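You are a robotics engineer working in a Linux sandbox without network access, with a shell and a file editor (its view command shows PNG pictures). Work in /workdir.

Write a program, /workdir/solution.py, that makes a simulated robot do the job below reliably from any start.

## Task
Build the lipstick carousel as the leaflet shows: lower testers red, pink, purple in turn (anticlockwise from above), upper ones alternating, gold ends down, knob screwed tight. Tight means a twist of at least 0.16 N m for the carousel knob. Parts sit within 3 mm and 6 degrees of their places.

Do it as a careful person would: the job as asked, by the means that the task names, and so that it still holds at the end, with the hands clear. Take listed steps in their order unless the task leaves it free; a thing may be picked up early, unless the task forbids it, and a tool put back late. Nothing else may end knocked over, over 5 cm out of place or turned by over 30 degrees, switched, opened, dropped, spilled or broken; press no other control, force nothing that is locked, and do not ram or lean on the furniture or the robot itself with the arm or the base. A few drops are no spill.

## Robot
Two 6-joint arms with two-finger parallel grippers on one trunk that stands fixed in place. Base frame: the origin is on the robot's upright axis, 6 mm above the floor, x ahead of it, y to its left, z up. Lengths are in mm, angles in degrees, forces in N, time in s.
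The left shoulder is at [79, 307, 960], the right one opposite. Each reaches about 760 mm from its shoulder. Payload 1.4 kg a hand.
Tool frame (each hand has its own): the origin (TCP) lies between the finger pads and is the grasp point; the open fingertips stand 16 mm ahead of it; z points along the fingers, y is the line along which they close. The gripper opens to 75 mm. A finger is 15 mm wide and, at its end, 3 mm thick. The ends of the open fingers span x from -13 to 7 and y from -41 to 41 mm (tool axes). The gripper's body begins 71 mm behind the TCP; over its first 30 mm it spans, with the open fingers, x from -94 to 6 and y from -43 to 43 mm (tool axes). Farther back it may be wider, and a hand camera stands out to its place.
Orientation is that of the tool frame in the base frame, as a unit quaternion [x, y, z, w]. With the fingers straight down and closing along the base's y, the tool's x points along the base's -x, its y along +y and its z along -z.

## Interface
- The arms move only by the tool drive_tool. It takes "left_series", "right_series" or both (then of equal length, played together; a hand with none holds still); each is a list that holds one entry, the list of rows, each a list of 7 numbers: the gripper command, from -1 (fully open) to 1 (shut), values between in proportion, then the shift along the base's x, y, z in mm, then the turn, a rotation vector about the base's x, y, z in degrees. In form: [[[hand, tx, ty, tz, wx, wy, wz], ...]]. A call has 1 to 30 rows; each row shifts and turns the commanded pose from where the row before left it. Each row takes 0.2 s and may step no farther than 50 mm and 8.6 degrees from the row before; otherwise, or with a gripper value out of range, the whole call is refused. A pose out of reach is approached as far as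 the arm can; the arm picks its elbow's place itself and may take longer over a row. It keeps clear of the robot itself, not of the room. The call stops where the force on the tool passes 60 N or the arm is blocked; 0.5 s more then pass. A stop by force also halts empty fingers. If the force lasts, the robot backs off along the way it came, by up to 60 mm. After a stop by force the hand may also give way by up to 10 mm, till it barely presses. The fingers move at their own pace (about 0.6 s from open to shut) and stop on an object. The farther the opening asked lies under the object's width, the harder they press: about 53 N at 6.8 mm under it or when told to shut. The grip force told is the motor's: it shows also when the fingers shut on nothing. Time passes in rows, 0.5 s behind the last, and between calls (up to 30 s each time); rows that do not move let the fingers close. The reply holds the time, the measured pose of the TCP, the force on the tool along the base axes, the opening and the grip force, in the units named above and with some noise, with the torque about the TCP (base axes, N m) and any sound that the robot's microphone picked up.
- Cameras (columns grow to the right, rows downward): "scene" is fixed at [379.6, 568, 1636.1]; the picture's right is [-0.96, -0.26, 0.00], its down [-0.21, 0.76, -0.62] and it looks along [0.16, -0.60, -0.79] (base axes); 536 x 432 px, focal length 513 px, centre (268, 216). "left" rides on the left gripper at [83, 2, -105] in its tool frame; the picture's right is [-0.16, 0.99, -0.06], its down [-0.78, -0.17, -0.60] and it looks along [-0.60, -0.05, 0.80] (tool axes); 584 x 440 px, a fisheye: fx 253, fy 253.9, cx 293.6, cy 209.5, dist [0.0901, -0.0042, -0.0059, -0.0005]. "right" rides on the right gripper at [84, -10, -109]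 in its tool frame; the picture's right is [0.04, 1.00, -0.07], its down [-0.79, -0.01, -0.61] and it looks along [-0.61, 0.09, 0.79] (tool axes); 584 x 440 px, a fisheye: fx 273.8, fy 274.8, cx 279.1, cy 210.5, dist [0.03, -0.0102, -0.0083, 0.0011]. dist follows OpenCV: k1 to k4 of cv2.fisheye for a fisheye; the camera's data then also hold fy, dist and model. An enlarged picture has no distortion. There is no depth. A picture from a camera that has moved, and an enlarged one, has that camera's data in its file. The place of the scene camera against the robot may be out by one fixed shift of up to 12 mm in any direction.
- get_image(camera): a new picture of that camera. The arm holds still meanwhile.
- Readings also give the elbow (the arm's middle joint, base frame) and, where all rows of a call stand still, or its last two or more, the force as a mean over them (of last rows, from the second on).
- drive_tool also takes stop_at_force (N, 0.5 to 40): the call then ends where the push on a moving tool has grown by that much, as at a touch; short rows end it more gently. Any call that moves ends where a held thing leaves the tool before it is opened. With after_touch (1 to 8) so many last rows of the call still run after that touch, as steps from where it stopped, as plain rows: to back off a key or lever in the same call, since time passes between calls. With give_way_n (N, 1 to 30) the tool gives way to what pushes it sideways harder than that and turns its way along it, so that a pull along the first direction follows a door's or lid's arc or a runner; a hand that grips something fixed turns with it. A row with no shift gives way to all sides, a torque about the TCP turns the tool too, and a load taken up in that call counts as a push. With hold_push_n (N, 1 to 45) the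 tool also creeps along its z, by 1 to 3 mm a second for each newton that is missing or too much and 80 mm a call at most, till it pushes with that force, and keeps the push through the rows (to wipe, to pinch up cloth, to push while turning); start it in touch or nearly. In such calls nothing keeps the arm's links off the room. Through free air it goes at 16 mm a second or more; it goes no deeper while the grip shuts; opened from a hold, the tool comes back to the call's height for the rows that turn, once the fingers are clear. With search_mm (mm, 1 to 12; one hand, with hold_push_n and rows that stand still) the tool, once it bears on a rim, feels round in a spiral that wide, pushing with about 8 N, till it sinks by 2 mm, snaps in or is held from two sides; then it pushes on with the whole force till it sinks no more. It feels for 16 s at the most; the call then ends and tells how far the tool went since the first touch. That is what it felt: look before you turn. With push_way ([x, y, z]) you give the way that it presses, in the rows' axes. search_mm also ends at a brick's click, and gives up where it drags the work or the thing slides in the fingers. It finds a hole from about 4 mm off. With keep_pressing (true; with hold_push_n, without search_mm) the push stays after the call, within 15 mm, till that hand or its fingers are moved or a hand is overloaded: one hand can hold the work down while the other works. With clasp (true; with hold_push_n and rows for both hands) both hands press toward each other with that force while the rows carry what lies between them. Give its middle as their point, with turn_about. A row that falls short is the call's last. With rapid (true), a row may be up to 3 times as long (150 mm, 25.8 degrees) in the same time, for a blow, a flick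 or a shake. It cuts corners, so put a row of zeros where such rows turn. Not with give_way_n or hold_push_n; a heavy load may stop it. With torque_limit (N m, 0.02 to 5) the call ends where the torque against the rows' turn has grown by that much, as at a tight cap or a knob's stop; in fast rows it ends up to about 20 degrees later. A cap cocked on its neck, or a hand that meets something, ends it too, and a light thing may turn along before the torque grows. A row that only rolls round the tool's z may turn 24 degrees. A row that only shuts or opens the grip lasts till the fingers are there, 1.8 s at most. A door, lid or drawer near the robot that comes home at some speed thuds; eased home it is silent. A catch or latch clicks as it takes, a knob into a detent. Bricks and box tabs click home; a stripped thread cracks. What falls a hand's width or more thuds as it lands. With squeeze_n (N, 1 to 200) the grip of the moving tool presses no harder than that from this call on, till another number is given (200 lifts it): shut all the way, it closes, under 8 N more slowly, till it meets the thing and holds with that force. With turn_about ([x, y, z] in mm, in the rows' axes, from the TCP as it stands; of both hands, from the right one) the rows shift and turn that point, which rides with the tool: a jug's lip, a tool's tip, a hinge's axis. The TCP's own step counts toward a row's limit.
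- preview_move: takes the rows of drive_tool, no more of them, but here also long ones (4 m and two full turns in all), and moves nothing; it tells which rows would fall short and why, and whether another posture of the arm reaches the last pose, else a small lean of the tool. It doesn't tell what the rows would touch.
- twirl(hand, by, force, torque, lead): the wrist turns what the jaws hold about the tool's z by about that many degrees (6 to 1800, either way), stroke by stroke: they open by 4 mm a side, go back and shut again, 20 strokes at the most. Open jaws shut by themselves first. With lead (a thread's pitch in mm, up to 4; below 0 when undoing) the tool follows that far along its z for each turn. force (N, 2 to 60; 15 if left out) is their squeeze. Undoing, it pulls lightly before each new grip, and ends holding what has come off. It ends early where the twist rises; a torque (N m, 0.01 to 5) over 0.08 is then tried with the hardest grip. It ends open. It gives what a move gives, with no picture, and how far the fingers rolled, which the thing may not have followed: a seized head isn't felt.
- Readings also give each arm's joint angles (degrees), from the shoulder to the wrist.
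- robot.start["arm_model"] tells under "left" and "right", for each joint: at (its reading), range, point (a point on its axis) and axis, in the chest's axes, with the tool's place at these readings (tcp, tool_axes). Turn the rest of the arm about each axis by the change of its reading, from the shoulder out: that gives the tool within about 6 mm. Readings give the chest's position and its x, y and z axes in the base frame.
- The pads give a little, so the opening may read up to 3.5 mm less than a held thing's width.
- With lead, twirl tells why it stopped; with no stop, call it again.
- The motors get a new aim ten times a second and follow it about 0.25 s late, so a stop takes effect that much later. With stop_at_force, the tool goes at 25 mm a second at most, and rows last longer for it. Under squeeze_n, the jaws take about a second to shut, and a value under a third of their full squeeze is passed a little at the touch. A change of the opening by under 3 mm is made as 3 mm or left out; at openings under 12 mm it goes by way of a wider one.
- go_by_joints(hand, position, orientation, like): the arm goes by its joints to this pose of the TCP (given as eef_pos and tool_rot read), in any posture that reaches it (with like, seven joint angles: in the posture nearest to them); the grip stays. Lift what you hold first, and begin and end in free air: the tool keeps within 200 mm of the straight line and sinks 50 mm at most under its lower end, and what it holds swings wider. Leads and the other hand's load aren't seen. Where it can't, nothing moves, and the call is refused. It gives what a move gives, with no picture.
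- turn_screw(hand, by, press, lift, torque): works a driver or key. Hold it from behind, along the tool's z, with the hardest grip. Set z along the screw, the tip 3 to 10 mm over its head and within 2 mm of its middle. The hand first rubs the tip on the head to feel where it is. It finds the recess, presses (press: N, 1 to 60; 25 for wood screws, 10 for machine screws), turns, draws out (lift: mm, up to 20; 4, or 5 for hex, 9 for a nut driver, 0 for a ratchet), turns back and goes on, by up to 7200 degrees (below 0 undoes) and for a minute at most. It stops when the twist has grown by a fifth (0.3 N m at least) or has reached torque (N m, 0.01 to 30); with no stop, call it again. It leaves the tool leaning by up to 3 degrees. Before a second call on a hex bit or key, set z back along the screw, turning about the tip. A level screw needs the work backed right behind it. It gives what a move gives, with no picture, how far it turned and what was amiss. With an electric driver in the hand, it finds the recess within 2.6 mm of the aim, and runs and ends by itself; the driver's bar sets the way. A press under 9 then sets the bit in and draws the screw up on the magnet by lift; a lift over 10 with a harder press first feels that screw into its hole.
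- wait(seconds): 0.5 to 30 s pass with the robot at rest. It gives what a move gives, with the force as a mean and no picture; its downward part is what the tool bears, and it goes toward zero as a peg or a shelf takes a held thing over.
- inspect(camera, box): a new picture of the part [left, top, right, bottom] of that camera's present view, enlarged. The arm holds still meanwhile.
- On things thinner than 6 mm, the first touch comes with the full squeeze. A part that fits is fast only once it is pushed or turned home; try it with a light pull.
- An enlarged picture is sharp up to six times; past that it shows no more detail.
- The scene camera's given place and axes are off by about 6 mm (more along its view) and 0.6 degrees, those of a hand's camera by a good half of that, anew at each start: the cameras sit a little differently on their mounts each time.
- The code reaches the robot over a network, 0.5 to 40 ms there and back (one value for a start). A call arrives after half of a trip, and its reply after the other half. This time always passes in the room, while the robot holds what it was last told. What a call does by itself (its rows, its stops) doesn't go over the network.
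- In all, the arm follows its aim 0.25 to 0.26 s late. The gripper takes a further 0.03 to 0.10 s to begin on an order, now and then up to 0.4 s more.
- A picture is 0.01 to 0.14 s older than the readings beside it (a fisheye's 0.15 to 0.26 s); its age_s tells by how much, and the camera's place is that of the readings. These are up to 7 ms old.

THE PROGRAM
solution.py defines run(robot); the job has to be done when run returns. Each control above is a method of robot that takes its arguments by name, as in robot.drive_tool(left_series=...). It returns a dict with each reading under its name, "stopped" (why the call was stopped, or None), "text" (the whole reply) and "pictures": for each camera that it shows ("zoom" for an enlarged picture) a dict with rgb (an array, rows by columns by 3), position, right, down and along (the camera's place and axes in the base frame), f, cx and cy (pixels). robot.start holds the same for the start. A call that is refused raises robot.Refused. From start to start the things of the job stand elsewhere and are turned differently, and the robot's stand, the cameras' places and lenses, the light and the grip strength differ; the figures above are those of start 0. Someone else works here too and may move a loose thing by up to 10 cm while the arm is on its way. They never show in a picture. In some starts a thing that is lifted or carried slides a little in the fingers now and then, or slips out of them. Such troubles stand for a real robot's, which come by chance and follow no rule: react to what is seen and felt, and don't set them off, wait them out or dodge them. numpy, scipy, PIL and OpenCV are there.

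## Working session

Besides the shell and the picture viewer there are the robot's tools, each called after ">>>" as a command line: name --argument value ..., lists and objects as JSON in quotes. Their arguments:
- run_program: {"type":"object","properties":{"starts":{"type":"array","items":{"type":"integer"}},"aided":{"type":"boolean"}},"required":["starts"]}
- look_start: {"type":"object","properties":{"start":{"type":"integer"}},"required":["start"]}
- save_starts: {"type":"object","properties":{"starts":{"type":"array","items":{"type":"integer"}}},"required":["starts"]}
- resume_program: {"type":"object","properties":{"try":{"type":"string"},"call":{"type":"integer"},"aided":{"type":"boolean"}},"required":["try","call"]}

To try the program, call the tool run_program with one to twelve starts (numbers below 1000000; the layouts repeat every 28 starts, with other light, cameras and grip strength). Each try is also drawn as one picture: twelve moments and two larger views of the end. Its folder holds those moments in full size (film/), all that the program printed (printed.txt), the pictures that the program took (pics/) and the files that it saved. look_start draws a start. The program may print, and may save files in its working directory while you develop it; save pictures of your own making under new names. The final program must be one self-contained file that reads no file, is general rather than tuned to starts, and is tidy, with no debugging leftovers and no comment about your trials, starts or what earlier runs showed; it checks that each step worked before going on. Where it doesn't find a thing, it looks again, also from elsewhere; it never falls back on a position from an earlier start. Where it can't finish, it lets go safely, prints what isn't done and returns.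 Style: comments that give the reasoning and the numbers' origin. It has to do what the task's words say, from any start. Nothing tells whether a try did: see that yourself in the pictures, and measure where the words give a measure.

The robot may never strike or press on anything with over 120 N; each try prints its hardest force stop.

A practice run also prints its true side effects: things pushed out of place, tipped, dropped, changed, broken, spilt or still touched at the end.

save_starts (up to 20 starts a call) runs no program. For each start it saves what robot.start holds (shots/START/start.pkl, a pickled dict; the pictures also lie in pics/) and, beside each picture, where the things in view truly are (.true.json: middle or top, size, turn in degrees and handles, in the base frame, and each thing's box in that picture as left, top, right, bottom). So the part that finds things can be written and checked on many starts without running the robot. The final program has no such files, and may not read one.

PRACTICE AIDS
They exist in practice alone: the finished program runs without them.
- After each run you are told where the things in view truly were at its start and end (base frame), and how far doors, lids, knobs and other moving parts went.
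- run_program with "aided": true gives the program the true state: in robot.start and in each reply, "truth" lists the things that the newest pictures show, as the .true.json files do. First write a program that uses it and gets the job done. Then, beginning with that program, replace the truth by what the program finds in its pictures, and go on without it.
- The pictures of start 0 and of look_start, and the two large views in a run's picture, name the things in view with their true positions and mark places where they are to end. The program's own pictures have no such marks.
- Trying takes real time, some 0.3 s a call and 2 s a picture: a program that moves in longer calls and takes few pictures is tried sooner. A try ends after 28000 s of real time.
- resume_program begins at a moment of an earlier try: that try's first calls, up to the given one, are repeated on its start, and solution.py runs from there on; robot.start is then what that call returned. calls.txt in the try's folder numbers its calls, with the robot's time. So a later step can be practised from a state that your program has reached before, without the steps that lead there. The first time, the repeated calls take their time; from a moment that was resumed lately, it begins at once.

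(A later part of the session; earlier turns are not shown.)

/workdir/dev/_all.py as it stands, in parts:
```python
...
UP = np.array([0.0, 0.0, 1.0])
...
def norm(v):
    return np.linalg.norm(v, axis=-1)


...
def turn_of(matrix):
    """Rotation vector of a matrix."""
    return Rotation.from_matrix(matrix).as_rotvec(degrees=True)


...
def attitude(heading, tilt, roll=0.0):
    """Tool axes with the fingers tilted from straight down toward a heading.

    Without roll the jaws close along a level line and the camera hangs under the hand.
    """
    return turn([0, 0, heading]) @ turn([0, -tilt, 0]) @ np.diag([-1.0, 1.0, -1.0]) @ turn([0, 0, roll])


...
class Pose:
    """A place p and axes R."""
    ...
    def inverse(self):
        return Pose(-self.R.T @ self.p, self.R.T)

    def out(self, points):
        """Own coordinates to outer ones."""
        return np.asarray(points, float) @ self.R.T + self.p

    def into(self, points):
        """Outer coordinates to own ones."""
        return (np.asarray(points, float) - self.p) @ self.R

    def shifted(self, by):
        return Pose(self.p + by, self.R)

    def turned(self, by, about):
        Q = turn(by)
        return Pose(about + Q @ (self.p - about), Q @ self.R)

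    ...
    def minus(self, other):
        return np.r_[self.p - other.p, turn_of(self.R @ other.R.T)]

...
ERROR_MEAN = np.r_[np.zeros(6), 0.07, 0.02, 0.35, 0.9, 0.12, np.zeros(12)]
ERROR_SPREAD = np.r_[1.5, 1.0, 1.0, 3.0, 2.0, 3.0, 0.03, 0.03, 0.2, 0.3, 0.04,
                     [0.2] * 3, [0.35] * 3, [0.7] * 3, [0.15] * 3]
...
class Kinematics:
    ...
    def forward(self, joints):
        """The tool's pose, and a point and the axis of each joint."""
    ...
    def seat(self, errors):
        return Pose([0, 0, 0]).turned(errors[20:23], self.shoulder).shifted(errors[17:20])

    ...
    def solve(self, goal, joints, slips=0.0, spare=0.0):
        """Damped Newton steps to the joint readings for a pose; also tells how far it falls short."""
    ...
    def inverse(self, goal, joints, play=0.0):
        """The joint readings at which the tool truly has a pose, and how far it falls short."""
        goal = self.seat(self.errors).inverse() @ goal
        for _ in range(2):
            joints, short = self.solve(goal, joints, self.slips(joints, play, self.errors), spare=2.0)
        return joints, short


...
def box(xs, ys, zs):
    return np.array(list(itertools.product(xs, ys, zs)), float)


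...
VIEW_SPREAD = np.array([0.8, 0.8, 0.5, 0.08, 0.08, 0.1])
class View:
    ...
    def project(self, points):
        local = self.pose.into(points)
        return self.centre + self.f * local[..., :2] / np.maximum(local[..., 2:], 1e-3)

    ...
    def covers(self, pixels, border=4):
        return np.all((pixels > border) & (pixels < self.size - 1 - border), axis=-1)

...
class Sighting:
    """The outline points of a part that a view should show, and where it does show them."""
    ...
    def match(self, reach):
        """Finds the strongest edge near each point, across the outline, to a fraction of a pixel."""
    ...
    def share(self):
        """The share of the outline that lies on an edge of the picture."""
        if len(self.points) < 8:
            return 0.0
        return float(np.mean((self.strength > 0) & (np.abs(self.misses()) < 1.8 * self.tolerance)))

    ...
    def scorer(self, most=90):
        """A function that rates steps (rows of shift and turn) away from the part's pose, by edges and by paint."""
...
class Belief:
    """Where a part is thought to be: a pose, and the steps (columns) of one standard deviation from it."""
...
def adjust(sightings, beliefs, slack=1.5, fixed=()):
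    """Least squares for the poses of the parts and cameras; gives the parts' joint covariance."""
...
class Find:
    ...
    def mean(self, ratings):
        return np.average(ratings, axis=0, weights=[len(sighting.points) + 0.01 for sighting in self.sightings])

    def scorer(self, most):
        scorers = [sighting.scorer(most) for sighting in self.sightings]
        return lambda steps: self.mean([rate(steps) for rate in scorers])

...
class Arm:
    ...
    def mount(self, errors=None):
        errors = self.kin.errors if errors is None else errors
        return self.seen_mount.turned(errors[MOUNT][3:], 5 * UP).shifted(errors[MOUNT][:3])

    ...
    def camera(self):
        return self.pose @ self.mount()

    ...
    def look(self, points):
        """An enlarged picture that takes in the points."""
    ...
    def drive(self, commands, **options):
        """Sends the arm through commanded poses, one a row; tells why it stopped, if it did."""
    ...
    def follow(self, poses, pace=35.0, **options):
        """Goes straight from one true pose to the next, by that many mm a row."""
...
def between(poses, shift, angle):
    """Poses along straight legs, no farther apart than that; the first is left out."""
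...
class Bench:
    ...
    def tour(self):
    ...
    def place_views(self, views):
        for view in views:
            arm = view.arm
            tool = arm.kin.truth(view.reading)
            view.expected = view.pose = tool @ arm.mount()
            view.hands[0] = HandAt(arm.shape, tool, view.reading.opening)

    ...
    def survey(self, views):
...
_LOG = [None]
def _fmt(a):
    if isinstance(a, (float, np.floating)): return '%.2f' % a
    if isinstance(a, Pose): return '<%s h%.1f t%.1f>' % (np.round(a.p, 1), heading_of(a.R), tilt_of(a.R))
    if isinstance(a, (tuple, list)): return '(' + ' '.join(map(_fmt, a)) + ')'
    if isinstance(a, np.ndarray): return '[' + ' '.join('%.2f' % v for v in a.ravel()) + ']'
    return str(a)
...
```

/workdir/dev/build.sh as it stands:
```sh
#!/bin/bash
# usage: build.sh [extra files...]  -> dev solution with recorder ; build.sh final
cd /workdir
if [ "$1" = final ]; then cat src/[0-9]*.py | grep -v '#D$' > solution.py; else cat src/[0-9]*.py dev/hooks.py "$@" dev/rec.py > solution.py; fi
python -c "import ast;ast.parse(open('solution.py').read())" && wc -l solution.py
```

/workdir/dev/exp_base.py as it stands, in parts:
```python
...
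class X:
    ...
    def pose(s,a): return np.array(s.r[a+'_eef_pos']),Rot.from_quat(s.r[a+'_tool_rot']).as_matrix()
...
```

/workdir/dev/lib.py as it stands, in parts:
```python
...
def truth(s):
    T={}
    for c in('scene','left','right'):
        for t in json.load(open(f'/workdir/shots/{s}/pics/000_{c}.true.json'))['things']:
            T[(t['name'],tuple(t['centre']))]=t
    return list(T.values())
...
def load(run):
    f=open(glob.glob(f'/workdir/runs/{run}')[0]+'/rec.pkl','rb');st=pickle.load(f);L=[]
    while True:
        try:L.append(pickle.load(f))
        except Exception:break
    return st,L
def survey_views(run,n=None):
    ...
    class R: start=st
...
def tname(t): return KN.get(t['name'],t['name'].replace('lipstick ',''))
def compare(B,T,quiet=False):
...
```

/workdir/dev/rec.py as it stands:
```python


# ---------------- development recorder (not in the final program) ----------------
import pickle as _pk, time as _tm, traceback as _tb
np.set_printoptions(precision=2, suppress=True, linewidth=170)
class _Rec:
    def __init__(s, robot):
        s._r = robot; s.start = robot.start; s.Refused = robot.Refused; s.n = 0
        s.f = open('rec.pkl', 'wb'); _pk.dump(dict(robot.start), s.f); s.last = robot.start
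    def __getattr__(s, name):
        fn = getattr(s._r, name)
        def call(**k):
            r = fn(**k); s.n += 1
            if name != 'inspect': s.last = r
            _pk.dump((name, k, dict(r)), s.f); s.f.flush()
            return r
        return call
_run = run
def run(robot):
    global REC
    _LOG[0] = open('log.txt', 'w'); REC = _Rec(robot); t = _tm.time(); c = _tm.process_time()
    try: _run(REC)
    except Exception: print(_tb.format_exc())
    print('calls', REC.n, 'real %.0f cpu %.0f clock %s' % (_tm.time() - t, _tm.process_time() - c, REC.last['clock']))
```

```bash
cd /workdir/dev; cat > t13.py <<'E'
from lib import *
for s in (28,29,30,33,37,44,52,54):
  for side,m,K,VV in pickle.load(open(f'/tmp/vp{s}.pkl','rb')):
    cam=lambda rd,e:K.truth(rd,e)@m.turned(e[14:17],5*UP).shifted(e[11:14])
    A=[];b=[];sp=np.array([.6,.6,.5,.09,.09,.11]);pr=np.r_[ERROR_SPREAD[:17],2,2,2,1,1,.3]
    for i,(rd,vp) in enumerate(VV):
        c=cam(rd,K.errors);J=np.array([cam(rd,K.errors+.01*e).minus(c)/.01 for e in np.eye(23)]).T
        A.append(J*pr/sp[:,None]);b.append((vp.minus(c)+J@(K.errors-ERROR_MEAN))/sp)
        if i==7:J7=J
    A7=A.pop(7);b7=b.pop(7);A=np.vstack(A);b=np.concatenate(b);w=np.linalg.solve(A@A.T+np.eye(len(b)),b);x=A.T@w
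    r=(b7-A7@x)*sp;print(s,side,round(b@w),(x*pr)[:6],r,np.linalg.solve(J7[:,:6],r))
E
python t13.py
```

```text
28 left 56 [-2.46 -0.71  0.38  2.86 -0.42  1.7 ] [-1.83 -1.12 -0.35  0.06 -0.09 -0.1 ] [ 0.11 -1.16  2.22 -1.16  0.05  0.  ]
28 right 33 [ 1.84  0.11 -0.68 -3.19 -0.93  0.91] [ 6.36  2.46 -1.77  0.1   0.31  0.24] [ 0.34  3.26 -5.67  2.65 -0.05  0.14]
29 left 30 [ 1.78 -1.19  0.45 -0.8   2.34 -2.05] [-0.57  1.27 -0.78 -0.11  0.15  0.17] [-0.18  0.09 -0.03  0.09 -0.09  0.01]
29 right 45 [-1.09  0.97 -0.13  2.39 -0.66 -2.52] [ 0.46  0.44  0.07  0.12 -0.06  0.01] [ 0.03  0.13 -0.28  0.1  -0.12  0.04]
30 left 24 [ 0.13 -0.12  0.29  1.85 -0.77  0.83] [-0.92 -0.89  0.07  0.02  0.    0.12] [ 0.09 -0.53  0.98 -0.57  0.04  0.24]
30 right 21 [-0.04  0.46  0.13  3.38  1.87  1.05] [-5.57 -3.78  1.63 -0.21  0.29 -0.4 ] [-0.49 -1.57  2.62 -0.73  0.25 -0.13]
33 left 64 [ 0.1  -1.03  0.16 -3.75 -1.74 -1.88] [ 2.16 -2.8  -2.32  0.01  0.2   0.1 ] [ 0.37  0.82 -0.95  0.04  0.14  0.53]
33 right 41 [-0.8  -0.1  -0.48 -1.85 -1.3   0.17] [-0.54 -0.19 -0.14  0.21  0.08 -0.08] [-0.08 -0.   -0.02  0.12 -0.19  0.04]
37 left 50 [-1.16  0.09  0.57  3.36 -0.68 -0.89] [-7.52 -0.84 -2.61 -0.12  0.59  0.11] [-0.05 -2.98  6.14 -2.6  -0.02  0.07]
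37 right 46 [ 0.95 -0.   -0.2   1.28 -0.    2.59] [ 0.1  -1.79 -0.44  0.42  0.16 -0.14] [-0.31  0.61 -1.13  0.8  -0.41 -0.14]
44 left 26 [-0.94 -0.34  0.63  1.16  1.54 -3.15] [-0.01  0.04 -0.98 -0.12 -0.02 -0.05] [-0.03 -0.11  0.4  -0.25 -0.13 -0.07]
44 right 30 [ 1.1   0.56 -0.49 -1.46 -0.93  0.04] [ 0.7  -0.13  0.74  0.08  0.05 -0.01] [-0.02  0.54 -1.19  0.71 -0.07 -0.  ]
52 left 40 [ 0.35 -0.22  0.15 -1.54 -1.33 -0.33] [-1.54 -1.42 -0.43 -0.01  0.04  0.04] [ 0.14 -1.09  2.16 -1.14  0.03  0.21]
52 right 45 [ 0.11  0.6  -0.29  0.82  2.74 -0.1 ] [ 1.08 -0.51  0.94  0.06 -0.05 -0.12] [-0.06  0.66 -1.46  0.72 -0.05  0.08]
54 left 27 [ 0.32 -0.69  0.18 -1.59  0.77  1.79] [-0.77  0.02  0.43  0.05  0.09  0.01] [-0.   -0.19  0.28  0.    0.06 -0.  ]
54 right 36 [ 0.26  0.51 -0.11 -0.81  0.73 -2.65] [ 0.27 -0.19  1.33  0.01  0.16 -0.2 ] [-0.01  0.59 -1.4   0.86  0.04  0.21]
```

```bash
cd /workdir/dev; cat > t13.py <<'E'
from lib import *
G={28:([5.28,18.14,2.16],2.37),30:([-11.07,-4.67,1.05],-.42),37:([-8.63,9.45,1.64],1.07)}
for s in (28,30,37):
  c=np.mean([t['centre'] for t in load(f'008_start{s}')[0]['truth']],0);W=Pose([0,0,0]).turned([0,0,G[s][1]],c).shifted(G[s][0]).inverse()
  for side,m,K,VV in pickle.load(open(f'/tmp/vp{s}.pkl','rb')):
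    if (s,side) not in((28,'right'),(30,'right'),(37,'left'),(28,'left')):continue
    e=K.errors;print(s,side,(W@K.seat(e)).out(K.shoulder)-K.shoulder)
    for rd,vp in VV: print('  ',(W@vp@m.turned(e[14:17],5*UP).inverse()).minus(K.forward(rd.joints)[0]))
E
python t13.py
```

```text
28 left [11.15  0.16 -1.62]
   [-4.9  -3.32 -2.11 -1.03  2.63  1.86]
   [-1.01  5.3  -3.63  0.77  2.94  1.43]
   [ 0.19  6.59 -4.53  1.19  2.56  1.38]
   [-0.58  2.93 -9.36  0.4   3.08  0.76]
   [-1.03 -0.57 -4.89 -0.25  2.75  1.1 ]
   [-1.21 -6.04 -3.79 -1.71  2.89  1.39]
   [-3.66 -2.84 -2.7  -1.29  3.35  1.56]
   [-4.58 -1.42 -3.76 -0.75  3.74  1.4 ]
   [-3.24 -1.35 -6.39 -1.02  3.56  1.47]
28 right [-13.85   0.66  -2.7 ]
   [-0.77 -0.7   3.88  0.64 -3.8  -1.06]
   [-2.59  5.1   3.14  2.38 -2.97 -1.18]
   [-3.49  7.5   4.08  2.84 -2.46 -1.09]
   [-5.4   6.61  9.05  2.53 -2.76 -0.47]
   [-2.49  3.33  4.5   1.94 -3.55 -0.69]
   [-1.94 -2.82  3.57  0.34 -3.75 -0.88]
   [-2.89 -5.53  4.26  0.38 -3.37 -1.35]
   [ 3.41 -2.68  1.02  0.59 -2.91 -1.05]
   [-2.7  -2.75  4.63  1.   -3.32 -1.03]
30 right [13.04  1.39 -1.1 ]
   [-4.44 -0.65 -1.4  -1.17  3.84 -0.98]
   [-0.81 -8.3  -2.92 -3.21  2.64 -1.18]
   [ 1.12 -9.02 -3.46 -3.69  2.13 -1.25]
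   [-0.4  -5.8  -9.42 -2.76  2.96 -1.54]
   [-1.74 -2.62 -4.44 -2.01  3.33 -1.06]
   [-2.93  3.28 -4.91 -0.1   4.17 -1.21]
   [-3.59  1.23 -5.28 -0.52  4.55 -1.22]
   [-8.68 -4.8  -4.95 -1.39  4.9  -1.33]
   [-3.71 -1.01 -7.98 -1.07  4.31 -1.54]
37 left [15.77 -0.37 -1.46]
   [-1.2  -2.91 -3.68 -0.73  3.63 -0.93]
   [ 0.48  8.52 -5.14  1.83  3.78 -0.92]
   [ 0.9  10.06 -6.87  2.7   3.74 -0.96]
   [  1.2    6.4  -12.74   2.59   3.95  -1.3 ]
   [-0.83  2.18 -6.22  0.67  4.29 -1.18]
   [ 1.12 -4.15 -5.97 -1.47  3.71 -0.99]
   [-0.16 -2.98 -4.05 -1.1   3.49 -0.7 ]
   [-7.01 -1.27 -7.36 -0.8   4.12 -0.54]
   [-2.84  0.58 -9.27 -0.17  4.3  -0.82]
```

```bash
cd /workdir && cat > dev/e3.py <<'E'
def run(robot):
    B=Bench(robot);B.tour()
    for a in B.arms:
        def go(q):
            a.drive(between([a.command,a.kin.forward(np.array(q,float))[0]],25,6));a.drive([a.command]*2)
            a.look(a.camera.out([[-0.9, -0.25, 1], [0.9, -0.25, 1]]))
        for j in (90,75,62,52,46,41,36,31,26,21,16,24,33,44,57): go([-8,48+(39-j)/2,j,70+(39-j)/2,60,-70])
        go([-8,20,70,60,89,-6])
        for j in (80,62,52,45,38,31,24,18,34,70): go([24,30+(52-j)/2,j,62+(52-j)/2,89,-6])
        a.follow([Pose([300, a.sign * 400, 1050], attitude(0, 15))])
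E
dev/build.sh dev/e3.py; cd dev; python - <<'E'
from lib import *
K=Kinematics(load('008_start28')[0],'right')
for j in (90,16): print(S._fmt(K.forward(np.array([-8,48+(39-j)/2,j,70+(39-j)/2,60,-70]))[0]),S._fmt(K.forward(np.array([24,30+(52-j)/2,j,62+(52-j)/2,89,-6]))[0]))
E
```

```text
1328 solution.py
<[ 511.9 -315.8  939.9] h64.4 t35.4> <[ 451.9 -127.5 1011.1] h29.4 t35.9>
<[ 610.2 -329.6  987.8] h64.4 t35.4> <[ 532.   -91.8 1077.8] h29.4 t35.9>
```

>>> run_program --starts '[28,37]' --aided true

```text
start 28: the program ran to its end; ended at 147 s after 196 calls; force stops 0; side effects: none; picture: runs/010_start28/film.png
truly, at the start (base frame, mm): carousel foot middle [533.0, -36.0, 845.0], turned -87.0 degrees; thrust ring middle [674.0, -44.0, 739.0], turned -90.0 degrees; thrust ring middle [703.0, 241.0, 739.0], turned -109.0 degrees; large carousel plate middle [478.0, 149.0, 753.0], turned -77.0 degrees; spacer tube middle [457.0, 265.0, 760.0], turned -95.0 degrees; small carousel plate middle [627.0, 168.0, 753.0], turned -82.0 degrees; sign drum middle [635.0, -180.0, 758.0], turned -122.0 degrees; red lipstick tester middle [410.0, -289.0, 774.0], turned 86.0 degrees; pink lipstick tester middle [466.0, -258.0, 774.0], turned -71.0 degrees; purple lipstick tester middle [441.0, -164.0, 774.0], turned 49.0 degrees; red lipstick tester middle [487.0, -175.0, 774.0], turned -133.0 degrees; pink lipstick tester middle [431.0, -205.0, 774.0], turned -39.0 degrees; purple lipstick tester middle [445.0, -342.0, 774.0], turned -148.0 degrees; orange lipstick tester middle [476.0, -217.0, 774.0], turned -49.0 degrees; brown lipstick tester middle [420.0, -247.0, 774.0], turned 110.0 degrees; orange lipstick tester middle [399.0, -330.0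, 774.0], turned 44.0 degrees
truly, at the end (base frame, mm): carousel foot middle [533.0, -36.0, 845.0], turned -87.0 degrees; thrust ring middle [674.0, -44.0, 739.0], turned -90.0 degrees; thrust ring middle [703.0, 241.0, 739.0], turned -109.0 degrees; large carousel plate middle [478.0, 149.0, 753.0], turned -77.0 degrees; spacer tube middle [457.0, 265.0, 760.0], turned -95.0 degrees; small carousel plate middle [627.0, 168.0, 753.0], turned -82.0 degrees; sign drum middle [635.0, -180.0, 758.0], turned -122.0 degrees; red lipstick tester middle [410.0, -289.0, 774.0], turned 86.0 degrees; pink lipstick tester middle [466.0, -258.0, 774.0], turned -71.0 degrees; purple lipstick tester middle [441.0, -164.0, 774.0], turned 49.0 degrees; red lipstick tester middle [487.0, -175.0, 774.0], turned -133.0 degrees; pink lipstick tester middle [431.0, -205.0, 774.0], turned -39.0 degrees; purple lipstick tester middle [445.0, -342.0, 774.0], turned -148.0 degrees; orange lipstick tester middle [476.0, -217.0, 774.0], turned -49.0 degrees; brown lipstick tester middle [420.0, -247.0, 774.0], turned 110.0 degrees; orange lipstick tester middle [399.0, -330.0, 774.0], turned 44.0 degrees
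calls 196 real 119 cpu 3 clock 146.9

start 37: the program ran to its end; ended at 151 s after 196 calls; force stops 0; side effects: none; picture: runs/010_start37/film.png
truly, at the start (base frame, mm): carousel foot middle [571.0, -7.0, 850.0], turned -98.0 degrees; thrust ring middle [739.0, 3.0, 741.0], turned -95.0 degrees; thrust ring middle [708.0, 306.0, 741.0], turned -83.0 degrees; large carousel plate middle [687.0, 204.0, 755.0], turned -67.0 degrees; spacer tube middle [583.0, 343.0, 763.0], turned -108.0 degrees; small carousel plate middle [523.0, 170.0, 755.0], turned -90.0 degrees; sign drum middle [615.0, -183.0, 761.0], turned -124.0 degrees; red lipstick tester middle [472.0, -292.0, 777.0], turned 75.0 degrees; pink lipstick tester middle [517.0, -246.0, 777.0], turned 167.0 degrees; purple lipstick tester middle [465.0, -161.0, 777.0], turned 125.0 degrees; red lipstick tester middle [512.0, -158.0, 777.0], turned 120.0 degrees; pink lipstick tester middle [467.0, -205.0, 777.0], turned 69.0 degrees; purple lipstick tester middle [522.0, -333.0, 777.0], turned -96.0 degrees; orange lipstick tester middle [515.0, -202.0, 777.0], turned -93.0 degrees; brown lipstick tester middle [469.0, -248.0, 777.0], turned -151.0 degrees; orange lipstick tester middle [474.0, -335.0, 777.0], turned -106.0 degrees
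truly, at the end (base frame, mm): carousel foot middle [571.0, -7.0, 850.0], turned -98.0 degrees; thrust ring middle [739.0, 3.0, 741.0], turned -95.0 degrees; thrust ring middle [708.0, 306.0, 741.0], turned -83.0 degrees; large carousel plate middle [687.0, 204.0, 755.0], turned -67.0 degrees; spacer tube middle [583.0, 343.0, 763.0], turned -108.0 degrees; small carousel plate middle [523.0, 170.0, 755.0], turned -90.0 degrees; sign drum middle [615.0, -183.0, 761.0], turned -124.0 degrees; red lipstick tester middle [472.0, -292.0, 777.0], turned 75.0 degrees; pink lipstick tester middle [517.0, -246.0, 777.0], turned 167.0 degrees; purple lipstick tester middle [465.0, -161.0, 777.0], turned 125.0 degrees; red lipstick tester middle [512.0, -158.0, 777.0], turned 120.0 degrees; pink lipstick tester middle [467.0, -205.0, 777.0], turned 69.0 degrees; purple lipstick tester middle [522.0, -333.0, 777.0], turned -96.0 degrees; orange lipstick tester middle [515.0, -202.0, 777.0], turned -93.0 degrees; brown lipstick tester middle [469.0, -248.0, 777.0], turned -151.0 degrees; orange lipstick tester middle [474.0, -335.0, 777.0], turned -106.0 degrees
calls 196 real 115 cpu 3 clock 150.7
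```

```bash
cd /workdir/dev; cat > t14.py <<'E'
from lib import *
S._LOG[0]=False;ERROR_SPREAD[17:20]=[8,4,4]
s=int(sys.argv[1]);st,B,V=survey_views(f'010_start{s}')
for i in(7,16):V[i].spread=VIEW_SPREAD*[6,4,4,1,1,1]
B.survey(V[:18]);B.place_views(V);ps=[p for p in B.parts if p.kind!='socket']
P=[];Q=[]
for t in st['truth']:
    c=[p for p in B.parts if str(p)==tname(t) and norm(p.middle-t['centre'])<32];P.append(c[0].middle);Q.append(t['centre'])
P=np.array(P);Q=np.array(Q);R=Rotation.align_vectors(Q-Q.mean(0),P-P.mean(0))[0].as_matrix();W=Pose(Q.mean(0)-R@P.mean(0),R)
print(compare(B,st['truth']));out=[]
for v in V:
    ss=[Sighting(v,p,B.parts) for p in ps if v.covers(v.project(p.middle),-40) and v.pose.into(p.middle)[2]>50];ss=[q for q in ss if len(q.points)>12]
    g=np.c_[box(np.arange(-20,21,1.),np.arange(-12,13,1.),np.arange(-8,9,1.5))];g=np.c_[g,0*g]
    r=sum(q.scorer(20)(g)[0] for q in ss);v.pose=v.expected=v.expected.shifted(-g[np.argmax(r),:3]);v.spread=VIEW_SPREAD*5
    for sl in(4,3,2,2,1.5):
        for q in ss:q.match(sl)
        adjust(ss,{q.part:Belief(q.part.pose,1e-3,1e-3) for q in ss},sl)
    out.append((v.arm.side,v.reading,W@v.pose@v.arm.mount().inverse(),np.mean([q.share() for q in ss])));v._paints={};v._hsv=v.field=v.dx=v.dy=v.boost=None
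pickle.dump(({a.side:a.kin for a in B.arms},W,out),open(f'/tmp/w{s}.pkl','wb'))
E
cat > t15.py <<'E'
from lib import *
for s,side in((28,'right'),(37,'left')):
    KK,W,out=pickle.load(open(f'/tmp/w{s}.pkl','rb'));K=KK[side];G=W@K.seat(K.errors);print(s,K.errors[:11],G.out(K.shoulder)-K.shoulder,turn_of(G.R))
    for sd,rd,T,sh in [o for o in out if o[0]==side][9:]:
        print(rd.joints[[0,2]].round(),T.minus(W@K.truth(rd)),K.solve(T,rd.joints,spare=-30)[0]-rd.joints,round(sh,2))
E
python t14.py 28; python t14.py 37; python t15.py
```

```text
shift [ 4.42 10.7  -0.23] turn [-0.02 -0.    1.43] stretch 1.0001 res [0.31 0.39 0.43] MISS []
shift [-11.36   5.67   1.14] turn [0.01 0.05 0.6 ] stretch 1.0006 res [0.62 0.65 0.56] MISS []
28 [ 0.97  0.14 -0.42 -3.45 -0.98  1.13  0.06  0.02  0.33  0.96  0.11] [-16.08  -0.84  -0.32] [ 0.13 -0.72 -1.42]
[-8. 91.] [ 0.07 -0.66  0.31  0.11 -0.06 -0.08] [-1.29 -3.58  4.39 -4.2  -1.33  0.63] 0.8
[-8. 76.] [-0.06 -0.39  0.26  0.1  -0.1   0.01] [-1.21 -3.93  5.43 -4.87 -1.33  0.62] 0.75
[-8. 64.] [-0.19 -0.82  0.73  0.09 -0.09 -0.05] [-1.21 -4.41  6.51 -5.44 -1.3   0.65] 0.75
[-8. 53.] [-0.41 -0.59  0.5   0.09 -0.04  0.03] [-1.19 -5.06  8.01 -6.18 -1.31  0.6 ] 0.74
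[-8. 47.] [ 1.68 -0.57 -0.24  0.06  0.    0.04] [-1.09 -4.9   8.16 -6.46 -1.26  0.63] 0.76
[-8. 43.] [ 4.11 -1.   -0.93  0.07  0.15  0.03] [-0.98 -4.33  7.48 -6.2  -1.24  0.65] 0.72
[-8. 39.] [ 5.59  0.3  -1.73  0.08  0.19  0.21] [-0.91 -4.24  7.67 -6.42 -1.25  0.63] 0.72
[-8. 34.] [ 7.82  1.25 -2.68  0.08  0.26  0.32] [-0.76 -3.96  7.56 -6.54 -1.22  0.67] 0.71
[-8. 30.] [ 9.18  1.76 -3.15  0.08  0.36  0.37] [-0.68 -3.71  7.32 -6.45 -1.19  0.69] 0.72
[-8. 27.] [10.37  2.22 -3.44  0.06  0.39  0.38] [-0.59 -3.75  7.61 -6.7  -1.15  0.75] 0.76
[-8. 24.] [11.56  3.13 -3.91  0.05  0.43  0.49] [-0.52 -3.58  7.47 -6.69 -1.13  0.75] 0.73
[-8. 28.] [10.11  3.09 -3.89  0.1   0.44  0.47] [-0.57 -3.59  7.38 -6.58 -1.16  0.74] 0.71
[-8. 35.] [ 7.11  2.99 -2.39  0.08  0.32  0.5 ] [-0.64 -4.02  7.56 -6.42 -1.21  0.65] 0.7
[-8. 45.] [ 2.8   2.21 -0.74  0.08  0.1   0.39] [-0.8  -4.66  7.95 -6.38 -1.26  0.61] 0.73
[-8. 58.] [ 0.16  2.25  0.64  0.09 -0.01  0.3 ] [-0.85 -4.61  7.09 -5.73 -1.27  0.67] 0.73
[-8. 71.] [ 0.22  0.63 -0.22 -0.03 -0.12  0.19] [-0.96 -4.2   5.25 -4.7  -1.57  0.61] 0.87
[24. 81.] [ 0.32 -0.64 -0.15  0.12 -0.1   0.12] [ 0.27 -3.84  4.45 -4.3  -0.45  1.61] 0.76
[24. 63.] [ 0.19 -0.   -0.16  0.08 -0.08  0.09] [ 0.34 -4.31  5.78 -5.07 -0.36  1.65] 0.73
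[24. 53.] [ 0.08 -0.32  0.37  0.07 -0.08  0.05] [ 0.28 -4.85  6.9  -5.62 -0.36  1.64] 0.81
[24. 46.] [ 0.04 -0.19  0.08  0.04 -0.05  0.04] [ 0.29 -5.4   8.17 -6.29 -0.34  1.64] 0.8
[24. 39.] [ 2.31  0.6  -1.11  0.    0.03  0.12] [ 0.24 -5.41  8.86 -6.87 -0.41  1.55] 0.79
[24. 33.] [ 5.22  2.21 -2.01 -0.02  0.17  0.26] [ 0.26 -4.89  8.55 -6.92 -0.54  1.46] 0.79
[24. 27.] [ 7.66  3.02 -3.08 -0.02  0.29  0.39] [ 0.16 -4.81  9.02 -7.35 -0.71  1.33] 0.79
[24. 23.] [ 9.81  3.96 -3.28 -0.07  0.38  0.42] [ 0.15 -4.17  8.13 -7.   -0.73  1.3 ] 0.79
[24. 35.] [ 4.48  1.01 -1.67 -0.02  0.17  0.16] [ 0.22 -5.    8.57 -6.83 -0.53  1.48] 0.82
[24. 71.] [ 0.91 -1.53  0.1   0.08 -0.08 -0.1 ] [ 0.29 -4.    5.01 -4.63 -0.37  1.66] 0.78
37 [-0.69 -0.14  0.47  3.57 -0.63 -0.86  0.08  0.03  0.49  0.98  0.11] [18.43 -0.08 -0.54] [ 0.37 -0.64 -0.6 ]
[-8. 91.] [ 1.12  0.13  0.78 -0.01 -0.22 -0.06] [ 0.28  3.84 -5.02  5.24 -0.02 -0.47] 0.76
[-8. 77.] [ 1.15 -0.33  0.78 -0.04 -0.27 -0.1 ] [ 0.29  4.39 -6.18  5.91 -0.06 -0.5 ] 0.71
[-8. 64.] [ 0.57 -0.63  1.06 -0.02 -0.32 -0.05] [ 0.32  5.05 -7.68  6.74 -0.03 -0.43] 0.73
[-8. 53.] [ 0.59  1.91  2.72 -0.48  0.2  -0.05] [ -0.14   7.89 -13.59  10.59  -0.53  -0.76] 0.64
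[-8. 47.] [-2.85 -0.99 -0.65 -0.06 -0.13 -0.06] [ 0.3   6.05 -9.7   8.02 -0.05 -0.48] 0.73
[-8. 43.] [-3.46  1.35 -0.47 -0.63  0.39 -0.14] [ -0.18   9.18 -15.93  11.93  -0.69  -0.88] 0.67
[-8. 37.] [-6.92 -1.44 -3.02 -0.12  0.19 -0.15] [  0.23   6.78 -11.06   9.06  -0.11  -0.6 ] 0.72
[-8. 33.] [-8.61 -1.22 -3.73 -0.14  0.31 -0.13] [  0.19   7.54 -11.7   10.02  -0.13  -0.64] 0.71
[-8. 29.] [-10.15  -1.24  -4.8   -0.16   0.43  -0.14] [ 0.19  7.34 -7.69 10.03 -0.13 -0.66] 0.7
[-8. 26.] [-12.09   2.44   1.04  -0.24   0.76   0.07] [-0.24  9.91 -4.04 16.6  -0.24 -0.89] 0.57
[-8. 22.] [-12.9   -1.33  -6.55  -0.18   0.54  -0.05] [ 0.16  4.63 -0.69  7.35 -0.12 -0.59] 0.69
[-8. 28.] [-10.6    1.81  -3.25  -0.6    0.85  -0.03] [-0.27 10.09 -5.95 14.97 -0.6  -0.91] 0.64
[-8. 35.] [-7.9  -0.61 -3.95 -0.11  0.32 -0.05] [  0.21   7.4  -12.23   9.74  -0.09  -0.61] 0.7
[-8. 45.] [-3.76 -0.02 -1.74 -0.09 -0.03 -0.04] [ 0.21  6.26 -9.98  8.26 -0.11 -0.6 ] 0.72
[-8. 58.] [ 0.1   0.64  0.05 -0.03 -0.27  0.09] [ 0.31  5.53 -8.51  7.16 -0.04 -0.45] 0.75
[-8. 71.] [ 1.74 -0.82 -0.27 -0.18 -0.12 -0.21] [ 0.48  4.78 -6.11  5.78 -0.39 -0.53] 0.71
[24. 81.] [ 0.62  0.48  0.66 -0.16 -0.13 -0.21] [-1.04  3.96 -4.45  5.18 -0.75 -2.01] 0.79
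[24. 63.] [ 0.54  1.26  0.83 -0.21 -0.24 -0.1 ] [-1.01  4.61 -5.96  6.01 -0.69 -1.89] 0.76
[24. 53.] [ 0.34  1.65  0.81 -0.25 -0.29 -0.1 ] [-1.    5.25 -7.35  6.74 -0.71 -1.89] 0.78
[24. 46.] [-0.42  1.74  0.55 -0.28 -0.31 -0.16] [-1.    5.92 -8.81  7.5  -0.74 -1.91] 0.74
[24. 39.] [-2.73  2.58 -0.54 -0.32 -0.11 -0.06] [-0.91  6.34 -9.77  8.23 -0.77 -1.76] 0.75
[24. 33.] [-5.34  3.05 -2.04 -0.35  0.1  -0.02] [ -0.83   6.55 -10.24   8.69  -0.82  -1.63] 0.72
[24. 26.] [-8.88  3.63 -3.81 -0.4   0.34 -0.01] [-0.77  5.2  -3.84  7.73 -0.9  -1.49] 0.73
[24. 23.] [-10.15   2.52  -4.3   -0.42   0.4   -0.11] [-0.71  4.45 -1.47  7.05 -0.9  -1.41] 0.74
[24. 35.] [-5.13  1.25 -2.02 -0.33  0.06 -0.23] [-0.77  6.4  -9.82  8.38 -0.79 -1.67] 0.74
[24. 70.] [ 0.09 -0.14  0.53 -0.21 -0.15 -0.26] [-0.87  4.29 -5.2   5.63 -0.72 -1.92] 0.77
```

```bash
cd /workdir && ls && wc -l src/* dev/*.py && cat src/00_head.py src/10_kin.py
```

```text
dev
pics
runs
shots
solution.py
src
start0
   126 src/00_head.py
    95 src/10_kin.py
   291 src/20_shapes.py
   322 src/30_vision.py
   174 src/40_arm.py
    89 src/50_calib.py
   170 src/60_bench.py
  1294 dev/_all.py
    95 dev/dims.py
    15 dev/e1.py
    17 dev/e2.py
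    10 dev/e3.py
    26 dev/exp_base.py
    50 dev/fitk.py
    27 dev/hooks.py
    35 dev/kin.py
    56 dev/lib.py
     9 dev/lm.py
    20 dev/m1.py
    10 dev/mont.py
    24 dev/rec.py
    69 dev/sfm.py
    15 dev/t1.py
    10 dev/t10.py
    13 dev/t11.py
    11 dev/t12.py
     8 dev/t13.py
    19 dev/t14.py
     5 dev/t15.py
    22 dev/t2.py
    26 dev/t3.py
    17 dev/t4.py
     8 dev/t5.py
    14 dev/t6.py
    18 dev/t7.py
    25 dev/t8.py
     7 dev/t9.py
  3242 total
"""Builds the lipstick carousel with two soft arms, guided by the hand cameras.

The leaflet's order: thrust ring, large plate, six testers, spacer tube, thrust
ring, small plate, four testers, sign drum, knob.

The arms' readings are several degrees off, far more than the fits allow.  So
the program first calibrates both arms on the carousel's foot, then finds every
part by matching its outline, and steers each grip and each fit by what the
cameras show: one hand works while the other looks on from the side.

Units are mm, degrees (radians where said), N and s; places are in the base frame.
"""
import copy
import itertools

import cv2
import numpy as np
from scipy import ndimage
from scipy.optimize import linear_sum_assignment
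from scipy.spatial import ConvexHull
from scipy.spatial.transform import Rotation

UP = np.array([0.0, 0.0, 1.0])


class Trouble(Exception):
    """A step did not work out; the caller may try it anew."""


# --------------------------------------------------------------------------
# Geometry
# --------------------------------------------------------------------------

def norm(v):
    return np.linalg.norm(v, axis=-1)


def unit(v):
    v = np.asarray(v, float)
    return v / np.maximum(norm(v), 1e-9)[..., None]


def turn(degrees):
    """Matrix of a rotation vector."""
    return cv2.Rodrigues(np.radians(np.asarray(degrees, float)))[0]


def turn_of(matrix):
    """Rotation vector of a matrix."""
    return Rotation.from_matrix(matrix).as_rotvec(degrees=True)


def turn_onto(a, b):
    """The shortest rotation vector that takes direction a to direction b."""
    axis = np.cross(a, b)
    return unit(axis) * np.degrees(np.arctan2(norm(axis), np.dot(a, b)))


def level(heading):
    """The level unit vector of a heading."""
    return np.array([np.cos(np.radians(heading)), np.sin(np.radians(heading)), 0.0])


def bearing(v):
    return np.degrees(np.arctan2(v[1], v[0]))


def wrap(angle, period=360.0):
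    return (angle + period / 2) % period - period / 2


def attitude(heading, tilt, roll=0.0):
    """Tool axes with the fingers tilted from straight down toward a heading.

    Without roll the jaws close along a level line and the camera hangs under the hand.
    """
    return turn([0, 0, heading]) @ turn([0, -tilt, 0]) @ np.diag([-1.0, 1.0, -1.0]) @ turn([0, 0, roll])


def heading_of(axes):
    return wrap(bearing(axes[:, 1]) - 90.0)


def tilt_of(axes):
    return np.degrees(np.arctan2(-axes[2, 0], -axes[2, 2]))


class Pose:
    """A place p and axes R."""

    def __init__(self, p, R=None):
        self.p = np.array(p, float)
        self.R = np.eye(3) if R is None else np.array(R, float)

    def __matmul__(self, other):
        return Pose(self.p + self.R @ other.p, self.R @ other.R)

    def inverse(self):
        return Pose(-self.R.T @ self.p, self.R.T)

    def out(self, points):
        """Own coordinates to outer ones."""
        return np.asarray(points, float) @ self.R.T + self.p

    def into(self, points):
        """Outer coordinates to own ones."""
        return (np.asarray(points, float) - self.p) @ self.R

    def shifted(self, by):
        return Pose(self.p + by, self.R)

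    def turned(self, by, about):
        Q = turn(by)
        return Pose(about + Q @ (self.p - about), Q @ self.R)

    def plus(self, step):
        """Shifted by step[:3] and turned by step[3:] about its own origin."""
        return Pose(self.p + step[:3], turn(step[3:]) @ self.R)

    def minus(self, other):
        return np.r_[self.p - other.p, turn_of(self.R @ other.R.T)]

    def toward(self, other, share):
        return self.plus(share * other.minus(self))


# --------------------------------------------------------------------------
# An arm's kinematics, and how far its readings are from the truth
# --------------------------------------------------------------------------

JOINTS = [0, 1, 3, 4, 5, 6]      # the third of the seven listed joints is a dummy

# The unknowns of one arm, with their usual values and spreads: six joint offsets
# (the brief's 2 to 6 degrees, mostly in the wrist), sag in degrees per N m of the
# two big joints and of two wrist joints, half the play of the first joint, the
# camera's shift and turn about the fingertips (the shift is small once the
# fingers were seen; the turn is the brief's), and the seat of the whole arm.
ERROR_MEAN = np.r_[np.zeros(6), 0.07, 0.02, 0.35, 0.9, 0.12, np.zeros(12)]
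ERROR_SPREAD = np.r_[1.5, 1.0, 1.0, 3.0, 2.0, 3.0, 0.03, 0.03, 0.2, 0.3, 0.04,
                     [0.2] * 3, [0.35] * 3, [0.7] * 3, [0.15] * 3]
MOUNT = slice(11, 17)


class Reading:
    """What one arm reads at one moment, and to which side its first joint's play lies."""

    def __init__(self, joints, play, opening):
        self.joints, self.play, self.opening = joints, play, opening


class Kinematics:
    def __init__(self, start, side):
        model, chest = start["arm_model"][side], np.array(start["chest position"])
        self.zero = np.array(model["at"])[JOINTS]
        self.limits = np.array(model["range"])[JOINTS]
        self.points = np.array(model["point"])[JOINTS] + chest
        self.axes = unit(np.array(model["axis"])[JOINTS])
        self.tool = Pose(np.array(model["tcp"]) + chest, turn(turn_of(np.array(model["tool_axes"]).T)))
        self.shoulder = self.points[0]
        # The elbow is kept 8 degrees short of straight; that costs only 1.3 mm of reach.
        upper, fore = self.points[2] - self.points[1], self.points[3] - self.points[2]
        self.limits[2, 0] = self.zero[2] - norm(turn_onto(upper, fore)) + 8.0
        self.errors = ERROR_MEAN.copy()

    def forward(self, joints):
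        """The tool's pose, and a point and the axis of each joint."""
        R, t = np.eye(3), np.zeros(3)
        points, axes = np.empty((6, 3)), np.empty((6, 3))
        for i, (point, axis) in enumerate(zip(self.points, self.axes)):
            points[i], axes[i] = R @ point + t, R @ axis
            R = R @ turn(axis * (joints[i] - self.zero[i]))
            t = points[i] - R @ point
        return Pose(t, R) @ self.tool, points, axes

    def slips(self, joints, play, errors):
        """True minus read joint angles."""
        tool, points, axes = self.forward(joints)
        # Rough link masses (kg) are enough: the fitted sag takes up their scale.
        masses = np.array([1.0, 1.0, 0.4, 0.4, 0.7])
        centres = np.array([(points[1] + points[2]) / 2, (points[2] + points[3]) / 2,
                            points[4], points[5], tool.out([-40, 0, -95])])
        slips = errors[:6].copy()
        for j in range(1, 5):
            lever = masses[j - 1:] @ (centres[j - 1:] - points[j])
            slips[j] += errors[5 + j] * 9.81e-3 * (axes[j, 1] * lever[0] - axes[j, 0] * lever[1])
        slips[0] -= errors[10] * play
        return slips

    def seat(self, errors):
        return Pose([0, 0, 0]).turned(errors[20:23], self.shoulder).shifted(errors[17:20])

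    def truth(self, reading, errors=None):
        """Where the tool really is."""
        errors = self.errors if errors is None else errors
        return self.seat(errors) @ self.forward(reading.joints + self.slips(reading.joints, reading.play, errors))[0]

    def solve(self, goal, joints, slips=0.0, spare=0.0):
        """Damped Newton steps to the joint readings for a pose; also tells how far it falls short."""
        weights = np.r_[1, 1, 1, 5, 5, 5]        # a degree counts like 5 mm
        for _ in range(30):
            tool, points, axes = self.forward(joints + slips)
            miss = goal.minus(tool) * weights
            if norm(miss) < 0.03:
                break
            J = np.vstack([np.radians(np.cross(axes, tool.p - points)).T, 5 * axes.T])
            step = np.linalg.solve(J.T @ J + 0.01 * np.eye(6), J.T @ miss)
            before, joints = joints, joints + step * min(1.0, 20.0 / np.abs(step).max())
            margin = spare * np.array([1, 1, 0, 1, 1, 1])
            joints = np.clip(joints, self.limits[:, 0] + margin, self.limits[:, 1] - margin)
            if np.abs(joints - before).max() < 0.002:
                break
        return joints, norm(miss)

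    def inverse(self, goal, joints, play=0.0):
        """The joint readings at which the tool truly has a pose, and how far it falls short."""
        goal = self.seat(self.errors).inverse() @ goal
        for _ in range(2):
            joints, short = self.solve(goal, joints, self.slips(joints, play, self.errors), spare=2.0)
        return joints, short
```

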